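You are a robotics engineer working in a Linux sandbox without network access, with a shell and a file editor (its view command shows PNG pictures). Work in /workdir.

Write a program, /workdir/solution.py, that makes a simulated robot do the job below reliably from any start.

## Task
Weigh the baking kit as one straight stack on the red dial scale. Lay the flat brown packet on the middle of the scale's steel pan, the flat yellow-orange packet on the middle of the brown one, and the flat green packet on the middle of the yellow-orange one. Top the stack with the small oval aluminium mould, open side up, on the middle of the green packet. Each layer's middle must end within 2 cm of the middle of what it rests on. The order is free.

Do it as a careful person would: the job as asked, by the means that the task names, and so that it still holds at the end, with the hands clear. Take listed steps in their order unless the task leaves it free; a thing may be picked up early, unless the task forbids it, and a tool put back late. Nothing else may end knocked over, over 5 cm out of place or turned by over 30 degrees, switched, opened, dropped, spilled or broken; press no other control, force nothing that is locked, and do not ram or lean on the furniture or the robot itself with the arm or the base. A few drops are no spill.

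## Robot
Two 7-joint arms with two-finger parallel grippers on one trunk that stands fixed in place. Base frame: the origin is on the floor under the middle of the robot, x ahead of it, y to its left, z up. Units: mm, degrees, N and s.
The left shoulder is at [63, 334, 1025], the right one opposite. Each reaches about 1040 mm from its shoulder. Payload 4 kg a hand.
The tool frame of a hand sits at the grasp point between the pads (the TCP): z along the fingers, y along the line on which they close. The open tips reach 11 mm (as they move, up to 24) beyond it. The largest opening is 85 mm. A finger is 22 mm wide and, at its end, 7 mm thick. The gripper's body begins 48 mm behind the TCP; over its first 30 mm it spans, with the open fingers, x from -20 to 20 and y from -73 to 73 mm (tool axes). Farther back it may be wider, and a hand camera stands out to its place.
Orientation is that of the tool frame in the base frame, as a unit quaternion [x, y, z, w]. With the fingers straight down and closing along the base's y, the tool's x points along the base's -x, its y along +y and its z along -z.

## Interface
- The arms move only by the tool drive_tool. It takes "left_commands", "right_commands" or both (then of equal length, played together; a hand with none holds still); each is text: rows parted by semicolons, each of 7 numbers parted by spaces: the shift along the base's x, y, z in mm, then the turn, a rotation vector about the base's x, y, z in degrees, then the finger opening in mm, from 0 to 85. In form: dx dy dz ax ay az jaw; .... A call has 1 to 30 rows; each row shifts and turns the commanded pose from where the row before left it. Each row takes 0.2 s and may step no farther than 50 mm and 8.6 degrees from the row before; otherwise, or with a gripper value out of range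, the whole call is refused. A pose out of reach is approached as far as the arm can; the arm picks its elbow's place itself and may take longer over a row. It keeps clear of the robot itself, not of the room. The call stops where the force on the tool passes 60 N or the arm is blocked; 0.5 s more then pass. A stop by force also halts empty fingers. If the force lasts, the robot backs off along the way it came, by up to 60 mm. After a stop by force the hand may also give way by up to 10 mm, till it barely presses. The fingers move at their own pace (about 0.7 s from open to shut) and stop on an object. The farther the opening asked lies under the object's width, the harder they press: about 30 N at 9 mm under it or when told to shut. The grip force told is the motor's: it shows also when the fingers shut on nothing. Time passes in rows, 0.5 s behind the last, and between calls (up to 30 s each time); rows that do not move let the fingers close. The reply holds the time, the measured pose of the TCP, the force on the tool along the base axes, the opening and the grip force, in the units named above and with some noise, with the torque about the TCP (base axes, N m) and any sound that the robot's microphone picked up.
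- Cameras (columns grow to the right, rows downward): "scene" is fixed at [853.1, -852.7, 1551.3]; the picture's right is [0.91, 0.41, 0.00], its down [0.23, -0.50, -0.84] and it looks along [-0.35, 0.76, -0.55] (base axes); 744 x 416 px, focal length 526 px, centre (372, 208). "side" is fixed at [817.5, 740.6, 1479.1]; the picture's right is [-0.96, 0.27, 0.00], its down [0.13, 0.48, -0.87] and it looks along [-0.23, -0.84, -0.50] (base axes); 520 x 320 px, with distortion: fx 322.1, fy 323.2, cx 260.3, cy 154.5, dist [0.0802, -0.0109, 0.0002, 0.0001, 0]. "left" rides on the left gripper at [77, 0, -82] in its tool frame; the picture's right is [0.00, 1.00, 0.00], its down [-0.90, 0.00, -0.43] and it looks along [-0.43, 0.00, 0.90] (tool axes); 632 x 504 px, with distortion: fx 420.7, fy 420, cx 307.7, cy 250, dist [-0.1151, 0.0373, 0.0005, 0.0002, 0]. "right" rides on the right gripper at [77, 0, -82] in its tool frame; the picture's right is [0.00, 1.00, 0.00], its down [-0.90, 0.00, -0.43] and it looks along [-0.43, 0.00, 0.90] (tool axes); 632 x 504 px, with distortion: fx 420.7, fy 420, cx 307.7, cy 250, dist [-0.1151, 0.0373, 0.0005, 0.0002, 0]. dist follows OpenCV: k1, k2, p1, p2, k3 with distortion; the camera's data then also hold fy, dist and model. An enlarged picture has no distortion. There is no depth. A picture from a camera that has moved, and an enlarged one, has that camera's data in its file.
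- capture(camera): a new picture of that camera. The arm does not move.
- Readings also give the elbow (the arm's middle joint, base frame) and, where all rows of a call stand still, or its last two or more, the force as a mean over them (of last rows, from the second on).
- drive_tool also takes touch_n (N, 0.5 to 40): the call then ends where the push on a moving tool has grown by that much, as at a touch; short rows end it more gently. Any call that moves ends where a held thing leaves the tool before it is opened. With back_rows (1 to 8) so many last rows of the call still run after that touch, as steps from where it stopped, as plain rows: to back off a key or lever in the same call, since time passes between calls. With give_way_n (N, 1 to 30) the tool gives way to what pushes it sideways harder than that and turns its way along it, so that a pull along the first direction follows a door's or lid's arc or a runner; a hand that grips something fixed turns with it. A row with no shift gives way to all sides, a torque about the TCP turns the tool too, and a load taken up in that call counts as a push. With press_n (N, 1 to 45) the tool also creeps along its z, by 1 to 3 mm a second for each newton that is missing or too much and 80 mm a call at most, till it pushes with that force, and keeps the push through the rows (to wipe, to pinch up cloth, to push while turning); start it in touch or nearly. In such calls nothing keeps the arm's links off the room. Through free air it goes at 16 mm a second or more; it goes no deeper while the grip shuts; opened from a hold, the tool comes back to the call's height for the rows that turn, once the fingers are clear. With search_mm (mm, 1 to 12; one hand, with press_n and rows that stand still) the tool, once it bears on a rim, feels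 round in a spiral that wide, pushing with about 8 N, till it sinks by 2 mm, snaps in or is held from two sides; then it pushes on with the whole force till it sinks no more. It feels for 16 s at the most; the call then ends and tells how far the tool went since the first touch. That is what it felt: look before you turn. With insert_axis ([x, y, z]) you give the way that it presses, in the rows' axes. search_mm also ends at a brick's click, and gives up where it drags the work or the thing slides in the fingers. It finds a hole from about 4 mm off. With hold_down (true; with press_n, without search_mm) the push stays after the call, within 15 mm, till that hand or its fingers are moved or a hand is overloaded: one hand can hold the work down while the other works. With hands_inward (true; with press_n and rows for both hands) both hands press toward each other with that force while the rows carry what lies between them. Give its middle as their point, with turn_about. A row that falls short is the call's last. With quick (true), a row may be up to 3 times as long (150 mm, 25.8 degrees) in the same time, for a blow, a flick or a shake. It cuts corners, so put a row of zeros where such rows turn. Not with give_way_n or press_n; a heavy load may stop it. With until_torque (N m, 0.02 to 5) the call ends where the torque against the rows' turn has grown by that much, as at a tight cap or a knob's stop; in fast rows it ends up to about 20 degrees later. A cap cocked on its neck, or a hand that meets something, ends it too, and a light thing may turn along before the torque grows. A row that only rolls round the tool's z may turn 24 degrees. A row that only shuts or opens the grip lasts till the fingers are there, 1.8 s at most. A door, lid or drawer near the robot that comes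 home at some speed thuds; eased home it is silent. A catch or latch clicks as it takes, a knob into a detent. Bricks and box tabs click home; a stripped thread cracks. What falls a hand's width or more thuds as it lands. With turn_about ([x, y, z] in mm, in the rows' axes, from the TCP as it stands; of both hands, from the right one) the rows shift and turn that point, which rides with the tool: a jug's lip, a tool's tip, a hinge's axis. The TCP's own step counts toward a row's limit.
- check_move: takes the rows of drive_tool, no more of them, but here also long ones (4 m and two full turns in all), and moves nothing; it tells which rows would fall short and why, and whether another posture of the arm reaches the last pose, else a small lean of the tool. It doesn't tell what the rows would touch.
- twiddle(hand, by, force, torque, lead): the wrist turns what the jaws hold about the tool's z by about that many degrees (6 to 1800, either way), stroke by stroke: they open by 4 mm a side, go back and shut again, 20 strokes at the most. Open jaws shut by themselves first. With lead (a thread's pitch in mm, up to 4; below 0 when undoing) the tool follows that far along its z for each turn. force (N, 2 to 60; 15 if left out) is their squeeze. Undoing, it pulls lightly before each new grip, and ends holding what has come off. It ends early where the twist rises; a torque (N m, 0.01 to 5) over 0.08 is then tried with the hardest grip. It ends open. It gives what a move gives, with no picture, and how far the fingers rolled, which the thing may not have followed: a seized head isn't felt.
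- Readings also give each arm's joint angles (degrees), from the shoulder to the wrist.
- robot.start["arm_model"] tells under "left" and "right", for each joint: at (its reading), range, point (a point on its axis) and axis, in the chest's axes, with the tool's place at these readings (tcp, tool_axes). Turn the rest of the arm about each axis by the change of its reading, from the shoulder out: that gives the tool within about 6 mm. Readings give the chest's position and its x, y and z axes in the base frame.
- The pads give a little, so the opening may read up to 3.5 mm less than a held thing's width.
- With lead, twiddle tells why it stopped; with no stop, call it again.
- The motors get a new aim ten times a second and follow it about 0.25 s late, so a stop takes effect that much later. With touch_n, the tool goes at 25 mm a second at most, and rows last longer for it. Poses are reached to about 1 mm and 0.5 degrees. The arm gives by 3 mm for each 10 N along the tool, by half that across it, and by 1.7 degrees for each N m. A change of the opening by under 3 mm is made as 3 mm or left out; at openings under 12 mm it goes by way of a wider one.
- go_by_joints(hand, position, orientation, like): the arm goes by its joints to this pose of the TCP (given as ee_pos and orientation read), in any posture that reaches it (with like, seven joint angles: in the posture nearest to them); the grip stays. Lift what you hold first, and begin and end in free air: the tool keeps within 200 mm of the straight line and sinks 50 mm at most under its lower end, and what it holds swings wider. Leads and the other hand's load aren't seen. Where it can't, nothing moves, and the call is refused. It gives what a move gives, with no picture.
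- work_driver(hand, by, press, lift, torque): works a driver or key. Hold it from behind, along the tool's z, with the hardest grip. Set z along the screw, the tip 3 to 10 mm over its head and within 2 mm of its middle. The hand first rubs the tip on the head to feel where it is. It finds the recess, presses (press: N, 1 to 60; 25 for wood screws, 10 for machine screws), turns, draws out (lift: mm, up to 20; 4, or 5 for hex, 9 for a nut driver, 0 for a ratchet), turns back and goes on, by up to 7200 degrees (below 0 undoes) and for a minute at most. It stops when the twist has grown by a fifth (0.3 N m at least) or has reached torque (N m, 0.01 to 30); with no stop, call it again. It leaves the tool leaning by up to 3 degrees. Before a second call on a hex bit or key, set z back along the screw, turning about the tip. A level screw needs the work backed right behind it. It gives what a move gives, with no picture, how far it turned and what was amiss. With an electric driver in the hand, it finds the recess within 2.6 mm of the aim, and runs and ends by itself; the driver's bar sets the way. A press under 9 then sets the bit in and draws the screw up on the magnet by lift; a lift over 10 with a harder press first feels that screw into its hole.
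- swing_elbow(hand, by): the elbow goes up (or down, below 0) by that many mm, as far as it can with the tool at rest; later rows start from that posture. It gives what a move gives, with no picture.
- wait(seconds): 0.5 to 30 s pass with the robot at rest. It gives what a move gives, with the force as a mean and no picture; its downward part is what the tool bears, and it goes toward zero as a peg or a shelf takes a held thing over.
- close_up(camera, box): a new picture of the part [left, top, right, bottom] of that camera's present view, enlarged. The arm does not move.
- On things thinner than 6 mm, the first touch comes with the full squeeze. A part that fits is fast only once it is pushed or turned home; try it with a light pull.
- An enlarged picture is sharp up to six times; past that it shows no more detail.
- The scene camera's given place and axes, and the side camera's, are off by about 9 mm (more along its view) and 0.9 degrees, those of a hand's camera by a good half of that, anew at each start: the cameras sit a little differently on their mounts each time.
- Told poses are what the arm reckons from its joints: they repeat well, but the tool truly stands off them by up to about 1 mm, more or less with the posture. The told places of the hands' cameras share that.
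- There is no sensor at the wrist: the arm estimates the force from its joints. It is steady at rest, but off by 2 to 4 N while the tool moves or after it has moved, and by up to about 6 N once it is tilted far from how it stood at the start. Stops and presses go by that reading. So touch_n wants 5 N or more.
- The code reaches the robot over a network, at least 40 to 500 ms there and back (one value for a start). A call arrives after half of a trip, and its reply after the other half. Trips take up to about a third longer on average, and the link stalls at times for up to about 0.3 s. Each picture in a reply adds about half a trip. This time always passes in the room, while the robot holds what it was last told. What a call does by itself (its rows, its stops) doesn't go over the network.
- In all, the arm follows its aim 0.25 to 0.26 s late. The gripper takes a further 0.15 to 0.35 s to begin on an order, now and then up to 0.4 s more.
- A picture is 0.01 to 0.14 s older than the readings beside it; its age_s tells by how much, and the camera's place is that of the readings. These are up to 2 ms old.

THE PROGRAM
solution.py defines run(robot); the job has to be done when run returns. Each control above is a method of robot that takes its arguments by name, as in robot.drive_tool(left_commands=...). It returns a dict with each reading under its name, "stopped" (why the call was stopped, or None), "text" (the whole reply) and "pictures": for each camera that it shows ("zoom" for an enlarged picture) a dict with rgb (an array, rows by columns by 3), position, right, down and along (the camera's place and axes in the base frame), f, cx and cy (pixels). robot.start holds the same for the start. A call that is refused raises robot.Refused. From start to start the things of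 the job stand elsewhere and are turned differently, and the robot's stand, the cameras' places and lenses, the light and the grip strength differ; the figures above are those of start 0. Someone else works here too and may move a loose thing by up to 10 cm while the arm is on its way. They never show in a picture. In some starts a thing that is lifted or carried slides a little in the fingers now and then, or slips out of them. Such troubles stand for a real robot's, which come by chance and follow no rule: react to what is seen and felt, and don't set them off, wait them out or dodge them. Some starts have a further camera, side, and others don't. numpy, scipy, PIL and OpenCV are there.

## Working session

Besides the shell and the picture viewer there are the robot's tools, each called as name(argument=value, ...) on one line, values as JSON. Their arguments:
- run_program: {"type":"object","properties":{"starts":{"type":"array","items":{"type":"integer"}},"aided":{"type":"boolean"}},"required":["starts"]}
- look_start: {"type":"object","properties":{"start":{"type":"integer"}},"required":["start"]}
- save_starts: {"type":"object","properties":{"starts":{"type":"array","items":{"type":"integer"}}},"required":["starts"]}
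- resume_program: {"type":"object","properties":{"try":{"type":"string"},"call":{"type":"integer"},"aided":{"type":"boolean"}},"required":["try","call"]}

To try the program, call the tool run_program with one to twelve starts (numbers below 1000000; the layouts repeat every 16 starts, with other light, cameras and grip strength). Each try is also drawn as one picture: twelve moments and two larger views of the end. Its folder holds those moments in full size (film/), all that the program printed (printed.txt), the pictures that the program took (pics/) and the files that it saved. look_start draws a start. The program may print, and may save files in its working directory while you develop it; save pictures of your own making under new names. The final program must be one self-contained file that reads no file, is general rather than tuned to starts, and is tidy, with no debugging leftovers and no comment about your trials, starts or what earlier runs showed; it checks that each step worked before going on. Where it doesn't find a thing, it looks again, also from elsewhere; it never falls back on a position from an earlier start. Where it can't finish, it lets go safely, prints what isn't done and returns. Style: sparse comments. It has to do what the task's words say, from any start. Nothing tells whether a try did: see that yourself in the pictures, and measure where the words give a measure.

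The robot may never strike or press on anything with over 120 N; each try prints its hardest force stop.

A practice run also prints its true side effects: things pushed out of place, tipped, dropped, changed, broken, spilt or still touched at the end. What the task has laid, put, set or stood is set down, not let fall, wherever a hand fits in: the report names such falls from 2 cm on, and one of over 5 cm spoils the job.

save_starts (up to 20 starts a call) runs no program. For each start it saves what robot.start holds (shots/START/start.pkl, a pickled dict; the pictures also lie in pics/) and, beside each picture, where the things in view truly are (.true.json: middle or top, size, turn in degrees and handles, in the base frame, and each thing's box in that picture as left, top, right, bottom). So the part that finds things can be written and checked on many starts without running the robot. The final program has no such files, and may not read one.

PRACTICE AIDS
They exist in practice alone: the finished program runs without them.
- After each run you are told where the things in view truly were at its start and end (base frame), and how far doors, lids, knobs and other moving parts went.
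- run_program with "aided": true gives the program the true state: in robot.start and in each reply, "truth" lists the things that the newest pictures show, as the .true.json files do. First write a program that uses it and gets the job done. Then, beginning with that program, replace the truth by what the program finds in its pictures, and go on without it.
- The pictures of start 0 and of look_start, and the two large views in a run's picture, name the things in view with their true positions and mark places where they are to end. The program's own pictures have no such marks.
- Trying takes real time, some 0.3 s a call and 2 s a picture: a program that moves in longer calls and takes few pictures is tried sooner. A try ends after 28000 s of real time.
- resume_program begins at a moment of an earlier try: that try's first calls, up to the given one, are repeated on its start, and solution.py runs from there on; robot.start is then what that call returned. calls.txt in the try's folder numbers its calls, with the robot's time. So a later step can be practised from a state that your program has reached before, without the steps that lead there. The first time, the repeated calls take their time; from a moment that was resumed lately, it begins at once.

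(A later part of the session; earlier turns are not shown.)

```bash
cd /workdir && cat src/d_plan.py
```

```text
# ---------------------------------------------------------------- planning

HOVER = 55.0
DRAG_OPENING = 26.0


def hand_balls(opening):
    """The hand as balls [x, y, z, radius] in the tool frame."""
    half, tip = opening / 2, tip_reach(opening)
    joint, knuckle = np.array([half + 25, tip - 51]), np.array([61, -63 - 0.28 * opening])
    finger = [(half + 4.5, tip - 5.5, 5.5), (half + 5.5, tip - 18, 6.5), (half + 7, tip - 32, 8),
              (*joint, 9), (*(joint + knuckle) / 2, 10), (*knuckle, 10)]
    balls = [(x, side * y, z, r) for y, z, r in finger for x in (-6, 6) for side in (-1, 1)]
    balls += [(0, y, -78, 28) for y in (-20, 20)] + [(62, y, -153, 24) for y in (-28, 0, 28)]
    balls += [(0, 0, z, r) for z, r in ((-115, 42), (-155, 41), (-195, 41), (-235, 44), (-275, 54), (-310, 62))]
    return np.array(balls + [(85, 0, -96, 22), (55, 0, -112, 14)])


def load_balls(held):
    if held.name == MOULD:
        points = np.vstack([lifted(ellipse(*MOULD_RIM, 12), MOULD_HEIGHT - 3), lifted(ellipse(*MOULD_BASE, 8), 3)])
        return lifted(held.world(points), 3)
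    return lifted(held.world(lifted(rounded_box(37, 22, 3, 12), 6)), 6)


def blocks_of(thing):
    """A thing as boxes (middle, axes, half sizes)."""
    if thing.name == 'basket':
        ring = ellipse(BASKET_HALF[0] + 8, BASKET_HALF[1] + 8, 16)
        parts = [((*(a + b) / 2, 42), math.degrees(math.atan2(*(b - a)[::-1])), (np.linalg.norm(b - a) / 2, 2, 30))
                 for a, b in zip(ring, np.roll(ring, 1, 0))]
        parts += [((side * 198, 0, 80), 0, (14, 45, 14)) for side in (-1, 1)]
    elif thing.name == 'scale':
        (a, b), middle = PAN_HALF, (PAN_FLOOR + PAN_RIM) / 2
        parts = [((0, 0, 95), 0, (75, 83, 95)), ((0, 0, PAN_FLOOR - 5), 0, (a, b, 5))]
        parts += [((side * (a - 3), 0, middle), 0, (4, b, 8)) for side in (-1, 1)]
        parts += [((0, side * (b - 3), middle), 0, (a, 4, 8)) for side in (-1, 1)]
    elif thing.name == MOULD:
        parts = [((0, 0, MOULD_HEIGHT / 2), 0, (*MOULD_RIM, MOULD_HEIGHT / 2))]
    else:
        parts = [((0, 0, PACKET_HEIGHT / 2), 0, (42, 28, PACKET_HEIGHT / 2))]
    return [(thing.world(middle), thing.axes @ spin('z', yaw), half) for middle, yaw, half in parts]


class Obstacles:
    def __init__(self, blocks):
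        middles, axes, self.halves = (np.array(part, float) for part in zip(*blocks))
        self.axes, self.offsets = np.hstack(axes), np.einsum('kj,kji->ki', middles, axes)

    def clearance(self, poses, balls):
        points = poses[:, None, :3] + balls[:, :3] @ axes_of(poses).transpose(0, 2, 1)
        beyond = abs((points @ self.axes).reshape(len(poses), len(balls), -1, 3) - self.offsets) - self.halves
        x, y, z = np.moveaxis(beyond, -1, 0)
        outside = np.sqrt(np.maximum(x, 0) ** 2 + np.maximum(y, 0) ** 2 + np.maximum(z, 0) ** 2)
        return ((outside + np.minimum(np.maximum(np.maximum(x, y), z), 0)).min(2) - balls[:, 3]).min(1)


def grips_of(name):
    """Ways to hold a level thing, as rows [pose relative to it, opening before, cost]."""
    rows = []
    if name == MOULD:
        slope = (MOULD_RIM[1] - MOULD_BASE[1]) / MOULD_HEIGHT
        roll = math.atan(slope)
        for side, tilt, (opening, cost) in itertools.product((-1, 1), (20, 28, 35, 42, 48), ((36, 0), (26, 8))):
            ahead, below = tip_corner(7.5, tilt)
            height = 10 + below * math.cos(roll)
            wall = MOULD_BASE[1] + slope * height - 3.7
            rows.append((-ahead - 3, side * wall, height, 0, tilt, -side * math.degrees(roll), opening, cost))
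    else:
        for back, tilt, (opening, cost) in itertools.product((0, 14, -14), (20, 35, 42, 50), ((74, 0), (65, 8))):
            ahead, below = tip_corner(PACKET_WIDTH, tilt)
            rows.append((-ahead - 1 - back, 0, below + 1.2, 0, tilt, 0, opening, cost + abs(back)))
    rows = np.array(rows)
    rows[:, 7] += 0.2 * abs(rows[:, 4] - 38)
    return rows


def presses_of():
    """Ways to set two fingertips on the middle of a packet, as rows like those of grips."""
    rows = []
    for heading, tilt in itertools.product(range(-180, 180, 15), (15, 30, 42, 54)):
        ahead, below = tip_corner(DRAG_OPENING, tilt)
        rows.append((*(-ahead * direction(heading)[:2]), PACKET_HEIGHT + below, heading, tilt, 0, DRAG_OPENING, 0.3 * tilt))
    return np.array(rows)


@dataclass
class Move:
    """What a hand is to do with a thing: kind is 'stack', 'shift' (lift it to goal) or 'drag' (slide it there)."""
    cost: float
    kind: str
    hand: str
    local: np.ndarray
    opening: float
    yaw: float
    goal: Thing = None


class Scene:
    """What is known of the counter, and what the arms can do there."""

    def __init__(self, chest):
        self.shoulder = {hand: np.array(chest, float) + SHOULDER * (1, SIDE[hand], 1) for hand in HANDS}
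        self.things, self.level, self.ground = {}, None, None
        self.failed = []

    def set_level(self, level):
        for thing in self.things.values():
            thing.pos = thing.pos + (0, 0, level - self.level)
        self.level = level

    def on_pan(self, name):
        thing, scale = self.things.get(name), self.things['scale']
        return thing is not None and thing.away(scale) < 130 and thing.pos[2] > scale.pos[2] + PAN_FLOOR - 40

    def under(self, name):
        return self.things.get(('scale', *LAYERS)[LAYERS.index(name)], self.things['scale'])

    def seat(self, name):
        """Where a layer is to go: on the one under it, and toward the middle of the pan."""
        scale, under = self.things['scale'], self.under(name)
        middle = (under.pos + scale.pos)[:2] / 2 if under.away(scale) < 12 else under.pos[:2]
        height = self.level + PAN_FLOOR + LAYERS.index(name) * PACKET_HEIGHT
        return flat(name, (*middle, height), wrap(under.yaw, 90 if under is scale else 180))

    def seated(self, name):
        thing = self.things.get(name)
        return (thing is not None and thing.away(self.under(name)) < 12 and thing.lean < 12
                and abs(thing.pos[2] - self.seat(name).pos[2]) < 14)

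    def missing_layers(self):
        return list(itertools.dropwhile(self.seated, LAYERS)) if 'scale' in self.things else list(LAYERS)

    def obstacles(self, without=(), above=-np.inf):
        """The counter and the known things, but for those named and those that end below a height."""
        blocks = [block for name, thing in self.things.items() if name not in without for block in blocks_of(thing)]
        blocks = [(middle, axes, half) for middle, axes, half in blocks if middle[2] + half[2] > above]
        return Obstacles(blocks + [((0, 0, self.level - (500 if above < self.level else 550)), np.eye(3), (3000, 3000, 500))])

    def strain(self, hand, poses):
        """How hard poses are on the arm with its elbow up; infinite where it cannot take them."""
        fingers = axes_of(poses)[..., 2]
        arm = poses[:, :3] - TOOL * fingers - self.shoulder[hand]
        span = np.linalg.norm(arm, axis=1)
        along = arm / span[:, None]
        side = np.cross((0, 0, 1.0), along)
        side /= np.linalg.norm(side, axis=1, keepdims=True)
        cos = np.clip((span ** 2 + FOREARM ** 2 - UPPER_ARM ** 2) / (2 * span * FOREARM), -1, 1)
        sin = np.sqrt(1 - cos ** 2)
        out, aside, up = ((fingers * axis).sum(1) for axis in (along, side, np.cross(along, side)))
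        bend = np.degrees(np.arccos(np.clip(out * cos - up * sin, -1, 1)))
        twist = abs(np.degrees(np.arctan2(aside, -out * sin - up * cos)))
        turn = abs(poses[:, 3] - np.degrees(np.arctan2(arm[:, 1], arm[:, 0])))
        spare = np.min([(718 - span) / 45, (span - 300) / 60, (arm[:, 0] - 130) / 60,
                        (bend - 12) / 15, (108 - bend) / 10, (135 - twist) / 25, (135 - turn) / 15], 0)
        return np.where(spare < 0, np.inf, 25 * np.maximum(1 - spare, 0) ** 2)

    def costs(self, hand, rows, pos, yaw, name, without=()):
        """What it costs to bring the hand down to each of these poses on a thing at pos and yaw."""
        poses = placed(rows[:, :6], pos, yaw)
        path = np.stack([poses, backed(poses, 20), backed(poses, HOVER), raised(poses, 30), raised(poses, HOVER)], 1)
        cost = self.strain(hand, path.reshape(-1, 6)).reshape(len(rows), -1).max(1)
        for pose in self.failed:
            cost[np.linalg.norm(poses - pose, axis=1) < 12] += 60
        if np.isfinite(cost).any():
            obstacles = self.obstacles((name, *without), pos[2] + 7)
            for opening in set(rows[np.isfinite(cost), 6]):
                pick = np.isfinite(cost) & (rows[:, 6] == opening)
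                gap = obstacles.clearance(path[pick].reshape(-1, 6), hand_balls(opening)).reshape(pick.sum(), -1).min(1)
                cost[pick] += np.where(gap < 1, np.inf, 0.15 * np.maximum(16 - gap, 0) ** 2)
        return cost

    def stack_costs(self, hand, rows, name):
        """For each grip, the cost of laying the thing on its seat, and the yaw that it gets there."""
        seat, turns = self.seat(name), np.array([0, -15, 15, -30, 30, -50, 50, -70, 70, 90, 180])
        costs = [self.costs(hand, rows, seat.pos, seat.yaw + turn, name, LAYERS) + 1.5 * abs(wrap(turn, 180)) for turn in turns]
        return np.min(costs, 0), seat.yaw + turns[np.argmin(costs, 0)]

    def best_hold(self, kind, thing, rows, later, ends=(0, 180)):
        """The cheapest of the rows on this thing, from either end; later holds each hand's further costs."""
        moves = []
        for (hand, further), yaw in itertools.product(later.items(), thing.yaw + np.array(ends)):
            usable = rows[np.isfinite(further)]
            if len(usable):
                cost = self.costs(hand, usable, thing.pos, yaw, thing.name) + usable[:, 7] + further[np.isfinite(further)]
                moves.append(Move(cost.min(), kind, hand, usable[cost.argmin(), :6], usable[cost.argmin(), 6], yaw))
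        return min((move for move in moves if np.isfinite(move.cost)), key=lambda move: move.cost, default=None)

    def gap_around(self, thing, stops):
        """How near a thing comes to the others when it lies at each of these places."""
        poses = np.c_[stops, np.tile((thing.yaw, 0, 0), (len(stops), 1))]
        return self.obstacles((thing.name,), thing.pos[2] + 3).clearance(poses, load_balls(in_tool(thing, np.r_[thing.pos, poses[0, 3:]])))

    def free_places(self, name, near):
        """Level places for a thing on the bare counter, those nearest to some points first."""
        spots = self.ground.spots
        for spot in spots[np.argsort(sum(np.linalg.norm(spots - point[:2], axis=1) for point in near))]:
            for yaw in (0, 45, -45, 90):
                goal = flat(name, (*spot, self.level), yaw)
                if self.gap_around(goal, goal.pos[None])[0] > 25:
                    yield goal

    def shifts(self, thing, onward):
        rows = grips_of(thing.name)
        for goal in self.free_places(thing.name, (thing.pos, self.things['scale'].pos)):
            later = onward(goal)
            for yaw in (goal.yaw, goal.yaw + 180) if later else ():
                laying = {hand: self.costs(hand, rows, goal.pos, yaw, thing.name) for hand in HANDS}
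                move = self.best_hold('shift', thing, rows, laying)
                if move:
                    yield replace(move, cost=move.cost + later.cost + 80, goal=flat(thing.name, goal.pos, yaw))

    def drags(self, thing, onward):
        rows = presses_of()
        for distance, angle in itertools.product((45, 75, 110, 150, 200, 260, 330), range(0, 360, 20)):
            stops = np.linspace(thing.pos, thing.pos + distance * direction(angle), 1 + distance // 12)
            goal, gap = replace(thing, pos=stops[-1]), self.gap_around(thing, stops)
            if (self.ground.at(self.ground.room, goal.pos) < 55 or not self.ground.at(self.ground.passable, stops).all()
                    or gap[-1] < 20 or gap.min() < min(10, gap[0] - 0.5)):
                continue
            later = onward(goal)
            if later:
                sliding = {hand: np.max([self.costs(hand, rows, stop, thing.yaw, thing.name) for stop in stops[::-3]], 0)
                           for hand in HANDS}
                move = self.best_hold('drag', thing, rows, sliding, ends=(0,))
                if move:
                    yield replace(move, cost=move.cost + 2 * later.cost + 0.1 * distance + 30, goal=goal)

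    def plan(self, name, to_stack):
        """The next move that brings a thing toward its seat, or else off the pan."""
        thing, rows = self.things[name], grips_of(name)
        stacking = {hand: self.stack_costs(hand, rows, name)[0] for hand in HANDS}

        def direct(place):
            return self.best_hold('stack', place, rows, stacking)

        def anyhow(place):
            return self.best_hold('shift', place, rows, dict.fromkeys(HANDS, np.zeros(len(rows))))

        slides = name in PACKETS and thing.pos[2] < self.level + 6
        moves = [move for move in [direct(thing)] if move and to_stack]
        for options in (self.drags(thing, direct) if slides else (), self.shifts(thing, direct) if anyhow(thing) else ()):
            if all(move.cost > 70 for move in moves):
                moves += itertools.islice(options, 25)
        if slides and not moves:
            moves += itertools.islice(self.drags(thing, anyhow), 25)
        if not moves:
            raise Trouble(f'no hand can get at the {name}')
        return min(moves, key=lambda move: move.cost)

    def route(self, hand, start, goal, balls, without=()):
        """Poses from start to goal that keep the hand and its load well clear of everything known."""
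        obstacles, front = self.obstacles(without), self.ground.spots[:, 0].min()
        turns = [start[3:], goal[3:], np.r_[0, (start[4:] + goal[4:]) / 2]]
        places = list(itertools.product(front + np.array([-20, 70]), SIDE[hand] * np.arange(-200, 600, 140),
                                        self.level + np.array([140, 250, 350])))
        vias = [np.r_[place, turn] for place in places for turn in turns]
        for end, height, inward in itertools.product((start, goal), (0, 60, 130, 220, 300), (0, 0.12, 0.25)):
            vias.append(end + np.r_[inward * (self.shoulder[hand] - end[:3])[:2], height, 0, 0, 0])
        vias = np.array(vias)
        vias = vias[np.isfinite(self.strain(hand, vias)) & (obstacles.clearance(vias, balls) > 15)]
        nodes = np.vstack([start, goal, vias])
        change = nodes[:, None] - nodes
        length = np.linalg.norm(change[..., :3], axis=2) + 1.5 * np.linalg.norm(change[..., 3:], axis=2) + 40
        length[1, 1] = 0
        least = np.minimum(obstacles.clearance(nodes, balls) - 3, 10)

        def risk(i, j):
            path = between(nodes[i], nodes[j], 16)
            strain = self.strain(hand, path[3 * (i == 0):len(path) - 3 * (j == 1)]).sum()
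            if not np.isfinite(strain):
                return strain
            gap = obstacles.clearance(path, balls)
            if (gap < np.linspace(least[i], least[j], len(path))).any():
                return np.inf
            return 0.3 * strain + 0.1 * (np.maximum(35 - gap, 0) ** 2).sum()

        queue, done = [(0.0, 0.0, (0,), True)], set()
        for _ in range(8000):
            if not queue:
                break
            _, cost, path, checked = heapq.heappop(queue)
            if path[-1] in done:
                continue
            if not checked:
                cost += risk(*path[-2:])
                if np.isfinite(cost):
                    heapq.heappush(queue, (cost + 1.3 * length[path[-1], 1], cost, path, True))
            elif path[-1] == 1:
                return nodes[list(path[1:])]
            else:
                done.add(path[-1])
                for node in set(range(len(nodes))) - done:
                    further = cost + length[path[-1], node]
                    heapq.heappush(queue, (further + 1.3 * length[node, 1], further, path + (node,), False))
        raise Trouble('no clear way for the hand')
```

```bash
cd /workdir && cat src/e_job.py
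```

```text
# ---------------------------------------------------------------- the arms

class Arms:
    """Moves, grips and pictures of the two hands."""

    def __init__(self, robot):
        self.robot, self.state = robot, robot.start
        self.jaw = dict.fromkeys(HANDS, 85.0)
        self.mount = dict.fromkeys(HANDS, np.zeros(6))

    def pose(self, hand):
        return pose_of(self.state[hand + '_ee_pos'], Rotation.from_quat(self.state[hand + '_orientation']).as_matrix())

    def width(self, hand):
        return self.state[hand + '_width']

    def look(self, hand):
        picture = self.robot.capture(camera=hand)['pictures'][hand]
        return View(picture, hand, self.width(hand)).remount(self.mount[hand])

    def commands(self, hand, rows):
        return {hand + '_commands': '; '.join(' '.join(f'{v:.3f}' for v in (*row, self.jaw[hand])) for row in rows)}

    def drive(self, hand, poses, pace, **options):
        """Go through poses in straight lines; return why the arm stopped, if it did."""
        rows = []
        for start, end in itertools.pairwise([self.pose(hand), *poses]):
            path = between(start, end, pace)
            axes = Rotation.from_matrix(axes_of(path))
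            rows += [*np.c_[np.diff(path[:, :3], axis=0), (axes[1:] * axes[:-1].inv()).as_rotvec(degrees=True)], np.zeros(6)]
        for first in range(0, len(rows) - 1, 30):
            commands = self.commands(hand, rows[:-1][first:first + 30])
            if pace > 20 and 'fall short' in self.robot.check_move(**commands)['text']:
                return 'out of reach'
            self.state = self.robot.drive_tool(**commands, **options)
            if self.state['stopped']:
                return self.state['stopped']
        return None

    def move(self, hand, poses, pace):
        for way in (poses, poses[-1:]):
            stopped = self.drive(hand, way, pace)
            miss = abs(self.pose(hand) - poses[-1]).max()
            if stopped or miss > 15:
                break
            if miss < 4:
                return
        raise Trouble(f'the {hand} hand did not get there: {stopped or "it fell short"}')

    def swing(self, hand, pose):
        quaternion = Rotation.from_matrix(axes_of(pose)).as_quat()
        self.state = self.robot.go_by_joints(hand=hand, position=pose[:3].tolist(), orientation=quaternion.tolist(),
                                             like=READY_JOINTS)

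    def set_jaw(self, hand, opening):
        self.jaw[hand] = opening
        self.state = self.robot.drive_tool(**self.commands(hand, np.zeros((1, 6))))

    def feel_down(self, hand, pose, beyond):
        """Sink toward pose, and some way below, until a touch; return the height over pose, or None without one."""
        last = np.inf
        for _ in range(4):
            if not self.drive(hand, [raised(pose, -beyond)], 3, touch_n=5.5):
                return None
            height = self.pose(hand)[2] - pose[2]
            if height < 3 or last - height < 2:
                break
            last = height
        return height


# ---------------------------------------------------------------- the job

PARK = (600, 470, 1240, 0, 22)
OVERVIEWS = [(470, 500, 1270, -35, 45), (560, 330, 1280, 0, 50), (540, 60, 1240, 40, 55), (640, 150, 1270, -30, 25)]
WORK_AREA = ((400, 1020), (-750, 750))
IN_FINGERS = np.array([15, 3, 6, 3, 12, 5.0])
GREEN_TINT = 82.0


def for_hand(hand, pose):
    return np.r_[pose, 0.0] * (1, SIDE[hand], 1, SIDE[hand], 1, 1)


def around(thing, distance):
    return [(v - distance, v + distance) for v in thing.pos[:2]]


class Job:
    def __init__(self, robot):
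        self.arms, self.scene = Arms(robot), Scene(robot.start['chest position'])
        self.things = self.scene.things
        self.hand, self.held, self.release = HANDS[0], None, None
        self.doubtful = set()
        self.yellow_tint = 57.0

    # -- getting about

    def balls(self):
        hand = hand_balls(max(self.arms.jaw[self.hand], self.arms.width(self.hand)))
        return np.vstack([hand, load_balls(self.held)]) if self.held else hand

    def travel(self, hand, pose):
        if hand != self.hand:
            self.park()
            self.hand = hand
        start, path = self.arms.pose(hand), [pose]
        if abs(pose - start).max() < 2:
            return
        if self.scene.ground:
            path = self.scene.route(hand, start, pose, self.balls(), [self.held.name] if self.held else [])
        self.arms.move(hand, path, 26 if self.held else 40)

    def park(self):
        """Take the hand out of the way, in a posture with the upper arm leaning forward."""
        self.travel(self.hand, for_hand(self.hand, PARK))
        if self.arms.state[self.hand + '_joint angles'][1] < 0:
            self.arms.swing(self.hand, for_hand(self.hand, PARK))

    def lookouts(self, hand, point):
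        """Poses from which the hand's camera sees a point from different sides."""
        toward = point - self.scene.shoulder[hand]
        bearing, obstacles = math.degrees(math.atan2(toward[1], toward[0])), self.scene.obstacles()
        poses = []
        for heading in bearing + np.array([0, 45, -45]):
            options = np.array([np.r_[point - back * direction(heading) + (0, 0, up), heading, tilt, 0] for back, up, tilt
                                in ((60, 190, 32), (130, 170, 45), (60, 300, 32), (220, 200, 55), (200, 340, 50))])
            poses += list(options[(self.scene.strain(hand, options) < 20) & (obstacles.clearance(options, hand_balls(85)) > 40)][:1])
        return poses

    # -- finding things

    def name_of(self, thing):
        if thing.name not in PACKETS:
            return thing.name
        return PACKETS[int(thing.tint > self.yellow_tint) + int(thing.tint > GREEN_TINT)]

    def note(self, name, thing):
        """Keep a sighting, set level on the counter or the stack if that is where it rests."""
        scale, level = self.things.get('scale'), self.scene.level
        heights = [level] + [level + PAN_FLOOR + k * PACKET_HEIGHT for k in range(4)]
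        height = min(heights, key=lambda z: abs(z - thing.pos[2]))
        if name not in LAYERS or (abs(height - thing.pos[2]) < 7 and thing.lean < 6):
            thing = flat(name, (*thing.pos[:2], height), thing.yaw, thing.score)
        if name == 'scale' and scale and scale.away(thing) > 6:
            turn = spin('z', wrap(thing.yaw - scale.yaw, 180))
            for layer in [self.things[layer] for layer in LAYERS if self.scene.on_pan(layer)]:
                layer.pos, layer.axes = thing.pos + turn @ (layer.pos - scale.pos), turn @ layer.axes
        self.things[name] = replace(thing, name=name)
        self.doubtful.discard(name)

    def candidates(self, name, views, box):
        """Things of this shape that lie on the counter, in the basket or on the pan."""
        level, count = self.scene.level, 4 if name in PACKETS else 1
        if name not in LAYERS:
            return sightings(name, views, level, box, lying(1))
        found = sightings(name, views, level + 8, box, lying(10, 3), count)
        found += sightings(name, views, level + PAN_FLOOR + 18, around(self.things['scale'], 90), lying(14, 5), count)
        return sorted(found, key=lambda thing: -round(thing.score, 1))

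    def relocate(self, name, view):
        """Measure a thing anew in a view, also if it has moved; tell whether it was there."""
        known = self.things[name]
        thing = fit(known, [view], lying(2, 2) if name in LAYERS else lying(1), 8)
        tint = tint_of(thing, view)
        if thing.score < 1.1 * SHAPES[name].needed or tint is None or (name in PACKETS and abs(tint - self.tints[name]) > 40):
            found = [t for t in self.candidates(name, [view], around(known, 170)) if self.name_of(t) == name]
            if not found:
                self.doubtful.add(name)
                return False
            thing = found[0]
        self.note(name, thing)
        return True

    def overview(self, points=()):
        views = []
        for hand in sorted(HANDS, key=lambda hand: hand != self.hand):
            for pose in [for_hand(hand, pose) for pose in OVERVIEWS] + [p for point in points for p in self.lookouts(hand, point)]:
                self.travel(hand, pose)
                views.append(self.arms.look(hand))
        self.park()
        return views

    def first_survey(self):
        """Look over the counter with both hands, and learn from the views how their cameras sit."""
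        start = self.arms.robot.start['pictures']
        for hand in HANDS[::-1]:
            self.arms.swing(hand, for_hand(hand, OVERVIEWS[0]))
        views, points = self.overview(), []
        views += [View(start[hand], hand) for hand in HANDS if hand in start]
        for hand in HANDS:
            self.arms.mount[hand], seen = calibrate([view for view in views if view.camera == hand])
            points.append(seen)
        views = [view.remount(self.arms.mount[view.camera]) for view in views]
        level = counter_height(np.vstack(points))
        scales = sightings('scale', views, level, WORK_AREA, lying(12)) if level else []
        if not scales:
            raise Trouble('the scale is not to be seen')
        packets = sightings(PACKETS[0], views, level, WORK_AREA, lying(12), 3)
        self.scene.level = float(np.median([level] + [thing.pos[2] for thing in scales + packets]))
        warm = [packet.tint for packet in packets if packet.tint < GREEN_TINT]
        if len(warm) == 2 and abs(warm[0] - warm[1]) > 6:
            self.yellow_tint = sum(warm) / 2
        self.tints = dict(zip(PACKETS, (self.yellow_tint - 8, self.yellow_tint + 8, 120)))
        self.note('scale', scales[0])
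        self.take_stock(views, packets)

    def take_stock(self, views, packets):
        for thing in packets[::-1] + self.candidates(MOULD, views, WORK_AREA)[:1] + self.candidates('basket', views, WORK_AREA):
            self.note(self.name_of(thing), thing)
        self.scene.ground = Ground(views, self.scene.level, [packet for packet in packets if packet.pos[2] < self.scene.level + 7])

    def find_again(self, name):
        """Look for a thing near where it was, and then all over the counter."""
        known, scale = self.things.get(name), self.things['scale']
        if known:
            middle = known.world(SHAPES[name].loop.mean(0))
            for pose in self.lookouts(self.hand, middle):
                self.travel(self.hand, pose)
                if self.relocate(name, self.arms.look(self.hand)):
                    return
        views = self.overview([middle] if known else [scale.pos + (0, y, 0) for y in (-170, 170)])
        for thing in self.candidates('scale', views, WORK_AREA):
            self.note('scale', thing)
        self.take_stock(views, self.candidates(PACKETS[0], views, WORK_AREA))
        if name in self.doubtful or name not in self.things:
            raise Trouble(f'the {name} is not to be seen')

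    # -- handling

    def holds(self, name):
        low, high = (3, 15) if name == MOULD else (PACKET_WIDTH - 3.5, PACKET_WIDTH + 3.5)
        return low < self.arms.width(self.hand) < high

    def check_hold(self):
        """See how the thing lies in the fingers now; return the view with that thing masked."""
        view, pose = self.arms.look(self.hand), self.arms.pose(self.hand)
        expected = in_room(self.held, pose)
        guesses = [replace(expected, pos=expected.world((slide, 0, 0)), axes=expected.axes @ spin('y', pitch))
                   for slide, pitch in itertools.product((0, -12, 12), (0, -14, 14))]
        thing = max((fit(guess, [view], IN_FINGERS, 7) for guess in guesses), key=lambda t: round(t.score, 1))
        if not self.holds(thing.name) or thing.score < 0.5:
            raise Trouble(f'the {thing.name} is not in the fingers as it was')
        self.held = in_tool(thing, pose)
        view.hide(view.project(thing.world(SHAPES[thing.name].loop)))
        return view

    def grasp(self, move, thing):
        hand, scene = move.hand, self.scene
        pose = placed(move.local, thing.pos, move.yaw)
        on_counter = thing.name in PACKETS and thing.pos[2] < scene.level + 3
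        lift = tip_corner(PACKET_WIDTH, pose[4])[1] - tip_corner(move.opening, pose[4])[1] + 1.2 if on_counter else 0
        self.arms.move(hand, [backed(pose, 35)], 12)
        height = self.arms.feel_down(hand, raised(pose, -lift), 8 if on_counter else 0)
        if height is not None:
            if height > 6:
                scene.failed.append(pose)
                raise Trouble(f'something is in the way at the {thing.name}')
            pose = raised(pose, height + (0 if on_counter else 2))
            self.arms.move(hand, [pose], 5)
            if on_counter:
                scene.set_level(scene.level + height)
        self.arms.set_jaw(hand, 0 if thing.name == MOULD else PACKET_WIDTH - 6)
        if not self.holds(thing.name):
            self.arms.set_jaw(hand, move.opening)
            raise Trouble(f'the fingers missed the {thing.name}')
        self.held, self.release = in_tool(flat(thing.name, self.things[thing.name].pos, move.yaw), pose), move.opening
        self.arms.move(hand, [raised(pose, HOVER)], 10)
        self.check_hold()

    def laying_pose(self, goal):
        """The pose that lays the held thing on goal (None for its seat), as level as the arm can."""
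        name, level = self.held.name, pose_of(np.zeros(3), self.held.axes.T)
        rows = []
        for change in range(-36, 37, 6):
            pose = level + (0, 0, 0, 0, change, 0)
            pose[:3] = -axes_of(pose) @ self.held.pos + (0, 0, 40 * abs(math.sin(math.radians(change))))
            rows.append((*pose, self.release, 4 * abs(change)))
        rows = np.array(rows)
        if goal:
            costs, yaws = self.scene.costs(self.hand, rows, goal.pos, goal.yaw, name), np.full(len(rows), goal.yaw)
        else:
            goal, (costs, yaws) = self.scene.seat(name), self.scene.stack_costs(self.hand, rows, name)
        best = np.argmin(costs + rows[:, 7])
        return placed(rows[best, :6], goal.pos, yaws[best]) if np.isfinite(costs[best]) else None

    def lay(self, goal):
        hand, name = self.hand, self.held.name
        for height in (HOVER - 15, 14, 14):
            pose = self.laying_pose(goal)
            if pose is None:
                raise Trouble(f'the {name} cannot be laid there as it is held')
            if height > 20:
                self.travel(hand, raised(pose, height))
            elif abs(raised(pose, height) - self.arms.pose(hand)).max() > 3:
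                self.arms.move(hand, [raised(pose, height)], 8)
            else:
                break
            self.check_hold()
        pose = self.laying_pose(goal)
        height = self.arms.feel_down(hand, pose, 14)
        if height is None or not self.holds(name):
            raise Trouble(f'the {name} did not come to rest')
        self.let_go()
        self.relocate(name, self.arms.look(hand))

    def let_go(self):
        pose = self.arms.pose(self.hand)
        thing, self.held = in_room(self.held, pose), None
        self.note(thing.name, flat(thing.name, thing.pos, thing.yaw))
        self.doubtful.add(thing.name)
        self.arms.set_jaw(self.hand, self.release)
        self.arms.move(self.hand, [backed(pose, HOVER)], 10)

    def stack(self):
        """Carry the held thing to the scale, look at what it is to rest on, and lay it there."""
        name, pose = self.held.name, self.laying_pose(None)
        if pose is None:
            raise Trouble(f'the {name} cannot reach the stack as it is held')
        middle = self.scene.seat(name).pos
        self.travel(self.hand, np.r_[middle[:2] - 0.6 * (pose - middle[[0, 1, 2, 2, 2, 2]])[:2] - 145 * direction(pose[3])[:2],
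                                     raised(pose, 110)[2:]])
        view = self.check_hold()
        under = ['scale'] + list(LAYERS[:LAYERS.index(name)][-1:])
        if not all(self.relocate(other, view) for other in under) or self.scene.missing_layers()[0] != name:
            raise Trouble('the stack is not as it was left')
        self.lay(None)

    def put_aside(self):
        here = self.arms.pose(self.hand)[:3]
        for place in itertools.islice(self.scene.free_places(self.held.name, [here]), 400):
            for goal in (place, flat(place.name, place.pos, place.yaw + 180)):
                if self.laying_pose(goal) is not None:
                    return self.lay(goal)
        raise Trouble(f'there is no place for the {self.held.name}')

    def drag(self, move, thing):
        hand, pose = move.hand, placed(move.local, thing.pos, move.yaw)
        self.arms.move(hand, [raised(pose, 20)], 12)
        height = self.arms.feel_down(hand, pose, 7)
        if height is None or height > 6:
            self.scene.failed.append(pose)
            raise Trouble(f'the fingers did not land on the {thing.name}')
        end = self.arms.pose(hand) + np.r_[(move.goal.pos - thing.pos)[:2], np.zeros(4)]
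        self.arms.drive(hand, [self.arms.pose(hand), end], 8, press_n=7, insert_axis=[0, 0, -1])
        end = self.arms.pose(hand)
        self.things[thing.name] = replace(thing, pos=thing.pos + np.r_[(end - pose)[:2], 0])
        self.arms.move(hand, [raised(end, HOVER)], 12)
        self.relocate(thing.name, self.arms.look(hand))

    def advance(self, name, to_stack):
        """Bring a thing one move nearer to where it belongs."""
        move, before = self.scene.plan(name, to_stack), self.things[name]
        pose = placed(move.local, before.pos, move.yaw)
        self.arms.jaw[move.hand] = move.opening
        try:
            self.travel(move.hand, backed(pose, HOVER))
        except Trouble:
            self.scene.failed.append(pose)
            raise
        if abs(self.arms.width(move.hand) - move.opening) > 3:
            self.arms.set_jaw(move.hand, move.opening)
        if not self.relocate(name, self.arms.look(move.hand)):
            return
        thing = self.things[name]
        turn = wrap(thing.yaw - before.yaw, 180)
        if thing.away(before) > 8 or abs(turn) > 6:
            return
        move.yaw += turn
        self.doubtful.add(name)
        if move.kind == 'drag':
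            return self.drag(move, thing)
        self.grasp(move, thing)
        return self.stack() if move.kind == 'stack' else self.lay(move.goal)

    def withdraw(self):
        """After trouble: note a thing that has left the fingers, and get the hand into free air."""
        pose = self.arms.pose(self.hand)
        if self.held:
            self.arms.set_jaw(self.hand, self.arms.jaw[self.hand])
        if self.held and not self.holds(self.held.name):
            thing, self.held = in_room(self.held, pose), None
            over_pan = thing.away(self.things['scale']) < PAN_HALF[0] and thing.pos[2] > self.scene.level + PAN_FLOOR - 20
            self.things[thing.name] = flat(thing.name, (*thing.pos[:2], self.scene.level + PAN_FLOOR * over_pan), thing.yaw)
            self.doubtful.add(thing.name)
            self.arms.set_jaw(self.hand, self.release)
        if self.scene.ground and self.scene.obstacles([self.held.name] if self.held else []).clearance(pose[None], self.balls()) < 15:
            self.arms.drive(self.hand, [raised(pose, HOVER)], 10)

    def confirm(self):
        """Look at the finished stack from a little way off."""
        top = self.things[MOULD].world((0, 0, MOULD_HEIGHT))
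        for pose in self.lookouts(self.hand, top)[:1]:
            self.arms.jaw[self.hand] = 85.0
            self.travel(self.hand, pose)
        view = self.arms.look(self.hand)
        return self.relocate('scale', view) and self.relocate(MOULD, view) and not self.scene.missing_layers()

    def step(self):
        """Do the next thing that is needed; tell whether the job is done."""
        if not self.scene.ground:
            return self.first_survey()
        if self.held:
            return self.put_aside()
        todo = self.scene.missing_layers()
        unsure = [name for name in ('scale', *LAYERS) if name in self.doubtful or name not in self.things]
        if unsure:
            return self.find_again(unsure[0])
        if not todo:
            return self.confirm()
        in_the_way = [name for name in todo[1:] if self.scene.on_pan(name)]
        if in_the_way:
            return self.advance(max(in_the_way, key=lambda name: self.things[name].pos[2]), False)
        return self.advance(todo[0], True)

    def work(self):
        troubles = (Trouble, self.arms.robot.Refused)
        for _ in range(45):
            try:
                if self.step():
                    return True
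            except troubles as trouble:
                print(f'Trouble: {trouble}')
                with contextlib.suppress(*troubles):
                    self.withdraw()
        return False

    def finish(self):
        """Set down whatever is still held, and take the hands away."""
        with contextlib.suppress(Trouble, self.arms.robot.Refused):
            if self.held:
                self.arms.feel_down(self.hand, np.r_[self.arms.pose(self.hand)[:2], self.scene.level, self.arms.pose(self.hand)[3:]], 0)
                self.let_go()
            self.park()


def run(robot):
    job = Job(robot)
    done = job.work()
    job.finish()
    if done:
        print('Done: the packets and the mould are stacked on the scale.')
    else:
        print('Not done: ' + (', '.join(job.scene.missing_layers()) or 'the last check of the stack'))
```

```bash
cd /workdir && cat src/z_dev.py; ls; ls runs
```

```text
# ======== dev logging (not in the final program)
import time as _time, pickle as _pickle, traceback as _tb
_LOG = open('log.txt', 'w', buffering=1)
np.set_printoptions(precision=1, suppress=True, linewidth=200)
_TN = {'brown packet': 'cornstarch', 'yellow packet': 'muscovado', 'green packet': 'pandan', 'mould': 'llanera', 'scale': 'dial', 'basket': 'rattan'}
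_truth = {}
_n = [0]; _cap = [0]; _looks = []
def _log(*a): print('[%d]' % _n[0], *a, file=_LOG)
class _Spy:
    def __init__(s, r): s._r = r; s.start = r.start; s.Refused = r.Refused
    def __getattr__(s, k):
        f = getattr(s._r, k)
        def g(**kw):
            out = f(**kw); _n[0] += 1
            if 'truth' in out and k == 'capture':
                _truth.clear(); _truth.update({t['name'].split()[0]: t for t in out['truth']})
            if k == 'capture': _cap[0] += 1
            if k == 'check_move':
                if 'every row' not in out['text']: _log('  check', out['text'][:300])
            elif k != 'capture':
                h = kw.get('hand') or ('left' if 'left_commands' in kw else 'right')
                p = pose_of(out[h + '_ee_pos'], Rotation.from_quat(out[h + '_orientation']).as_matrix())
                _log('  ', k[:5], h[0], p, 'w', out[h + '_width'], out[h + '_grasp_force'], 'F', out[h + '_contact_force'], 'q', np.round(out[h + '_joint angles']).astype(int).tolist(),
                     't', out['clock'], {a: b for a, b in kw.items() if a in ('touch_n', 'press_n')} or '', (out['stopped'] or '')[:200], [l for l in out['text'].split('\n') if 'sound' in l.lower() or 'heard' in l.lower()] or '')
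            return out
        return g
def _vs(name, t):
    s = '%s %s yaw %.1f lean %.1f s%.2f' % (name, t.pos, t.yaw, t.lean, t.score)
    T = _truth.get(_TN[name])
    if T and T.get('centre') and name in LAYERS:
        c = t.world((0, 0, 6 if name in PACKETS else 18.5))
        s += ' ERR %s yaw %.1f truetilt %s' % (c - T['centre'], wrap(t.yaw - (T.get('yaw') or 0) - (90 if name in PACKETS else 0), 180), T.get('tilt'))
    return s
def _wrap(cls, name, after=None, before=None):
    f = getattr(cls, name)
    def g(self, *a, **k):
        if before: before(self, *a)
        out = f(self, *a, **k)
        if after: after(self, out, *a)
        return out
    setattr(cls, name, g)
_wrap(Job, 'note', after=lambda s, o, n, t: _log('NOTE', _vs(n, t), 'tint %.0f' % t.tint))
def _rel(s, o, n, v):
    t = s.things[n]; _log('RELOC', n, o, 'tint', tint_of(t, v), np.round(colour_inside(t, v), 2).tolist())
_wrap(Job, 'relocate', after=_rel)
_wrap(Job, 'check_hold', after=lambda s, o: _log('HELD', _vs(s.held.name, in_room(s.held, s.arms.pose(s.hand))), 'local', s.held.pos))
_wrap(Scene, 'plan', after=lambda s, m, *a: _log('PLAN', a, m.kind, m.hand, 'c%.0f' % m.cost, m.local, m.opening, m.yaw, m.goal and (m.goal.pos, m.goal.yaw)))
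_wrap(Scene, 'route', after=lambda s, o, *a: _log('ROUTE', o.round().tolist()))
_wrap(Arms, 'feel_down', after=lambda s, o, *a: _log('FEEL', o))
for _m in ('find_again', 'put_aside', 'confirm', 'withdraw', 'stack', 'lay'):
    _wrap(Job, _m, before=lambda s, *a, _m=_m: _log('>>', _m, [x for x in a if isinstance(x, str)] or ''))
_wrap(Job, 'first_survey', after=lambda s, o: _log('SURVEY level', s.scene.level, 'divide', s.yellow_tint, {h: m.round(2).tolist() for h, m in s.arms.mount.items()}))
def _keep(s, kind, t):
    _looks.append(dict(kind=kind, cap=_cap[0], hand=s.hand, width=s.arms.width(s.hand), mount=s.arms.mount[s.hand], name=t.name, pos=t.pos, axes=t.axes,
                       pose=s.arms.pose(s.hand), truth=_truth.get(_TN[t.name])))
    _pickle.dump(_looks, open('looks.pkl', 'wb'))
_wrap(Job, 'relocate', after=lambda s, o, n, v: _keep(s, 'held-view' if s.held else 'free', s.things[n]))
_wrap(Job, 'check_hold', after=lambda s, o: _keep(s, 'held', in_room(s.held, s.arms.pose(s.hand))))
_init = Trouble.__init__
def _ti(s, *a): _log('TROUBLE', *a); _init(s, *a)
Trouble.__init__ = _ti
_run = run
def run(robot):
    try: _run(_Spy(robot))
    except Exception:
        _log(_tb.format_exc()); raise
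import builtins as _b
_np = [0]
def print(*a, **k):
    if k.get('file') or not str(a[0]).startswith('Trouble') or _np[0] < 4: _b.print(*[str(x)[:130] if not k.get('file') else x for x in a], **k)
    if not k.get('file'): _np[0] += 1
__pycache__
cal.pkl
data.py
dump.py
lib.py
looks.py
m1.py
m2.py
mk.sh
mont.py
pics
runs
shots
solution.py
src
start0
t_cal.py
t_col.py
t_col2.py
t_find.py
t_floor.py
t_model.py
t_ov.py
t_plan.py
t_plan2.py
t_prof.py
t_see.py
t_size.py
v
003_start6
004_start0
005_start0
006_start16
007_start1
007_start10
007_start12
007_start15
007_start3
007_start4
007_start6
007_start8
008_start32
009_start32
010_start33
010_start34
010_start35
010_start36
```

```bash
cd /workdir && cat data.py looks.py t_col2.py; ls runs/010_start36 runs/010_start36/pics | head -40; ls shots | tr '\n' ' '; du -sh runs shots; df -h . | tail -1
```

```text
import glob,json,cv2,re,os,numpy as np
def pic(png):
    d=json.load(open(png[:-4]+'.json')); d['rgb']=cv2.imread(png)[...,::-1].copy(); return d
def true(s):
    return {x['name'].split()[0]:x for x in json.load(open(f'/workdir/shots/{s%16}/pics/000_scene.true.json'))['things']}
import pickle,glob,sys,time
exec(''.join(open(f'/workdir/src/{n}.py').read() for n in ('a_head','b_cam','c_see')))
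from data import pic
np.set_printoptions(precision=1,suppress=True,linewidth=200)
def looks(pattern,keep=lambda l:True):
    for d in sorted(glob.glob(f'/workdir/runs/{pattern}')):
        try: L=pickle.load(open(d+'/looks.pkl','rb'))
        except FileNotFoundError: continue
        P=[f for f in sorted(glob.glob(d+'/pics/*.png')) if not f.split('/')[-1].startswith('000')]
        for l in L:
            if not keep(l): continue
            l['file']=P[l['cap']-1]; l['view']=View(pic(l['file']),l['hand'],l['width']).remount(l['mount'])
            l['thing']=Thing(l['name'],l['pos'],l['axes']); T=l['truth']
            if T and T.get('centre') and l['name'] in LAYERS:
                yaw=(T.get('yaw') or 0)+90*(l['name'] in PACKETS); yaw=l['thing'].yaw+wrap(yaw-l['thing'].yaw,180)
                l['true']=flat(l['name'],np.array(T['centre'])-(0,0,6 if l['name'] in PACKETS else 18.5),yaw); l['tilt']=T.get('tilt') or 0
            else: l['true']=None
            yield l
from t_see import *
import re
runs=[(s,f'runs/007_start{s}',{h:cal[s,h] for h in HANDS}) for s in (1,3,4,6,8,10,12,15)]
for d in sorted(glob.glob('runs/009*')+glob.glob('runs/01*')):
    m=re.search(r"SURVEY.*(\{.*\})",open(d+'/log.txt').read())
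    if m: runs.append((int(d.split('start')[1]),d,{h:np.array(v) for h,v in eval(m[1]).items()}))
for s,d,M in runs:
    T=true(s); o=[]
    for h in HANDS:
        V=[View(pic(f),h).remount(M[h]) for f in sorted(glob.glob(f'{d}/pics/*_{h}.png'))[:5]]
        for n in PACKETS[:2]:
            c=[colour_inside(t,v) for v in V for t in [fit(tthing(n,T),[v],lying(1))] if t.score>.85 and colour_inside(t,v)[3]>.6]
            if c: c=np.array(c); k=c[:,0]+40*c[:,1]; o.append('%s%s h%.0f s%.2f v%.2f t%.0f-%.0f'%(h[0],n[0],*np.median(c,0)[:3],k.min(),k.max()))
    print(s,' | '.join(o))
runs/010_start36:
calls.txt
film
film.png
log.txt
looks.pkl
pics
printed.txt
solution.py

runs/010_start36/pics:
000_left.json
000_left.png
000_right.json
000_right.png
000_scene.json
000_scene.png
000_side.json
000_side.png
005_right.json
005_right.png
008_right.json
008_right.png
011_right.json
011_right.png
015_right.json
015_right.png
018_left.json
018_left.png
022_left.json
022_left.png
025_left.json
025_left.png
029_left.json
029_left.png
035_right.json
035_right.png
042_right.json
042_right.png
046_right.json
0 1 10 1000 11 12 13 14 15 16 17 18 19 2 20 2001 21 22 23 24 25 26 27 28 29 3 30 30002 31 4 400003 5 6 7 8 9 302M	runs
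172M	shots
/dev/vda        252G  1.9G   80G   3% /
```

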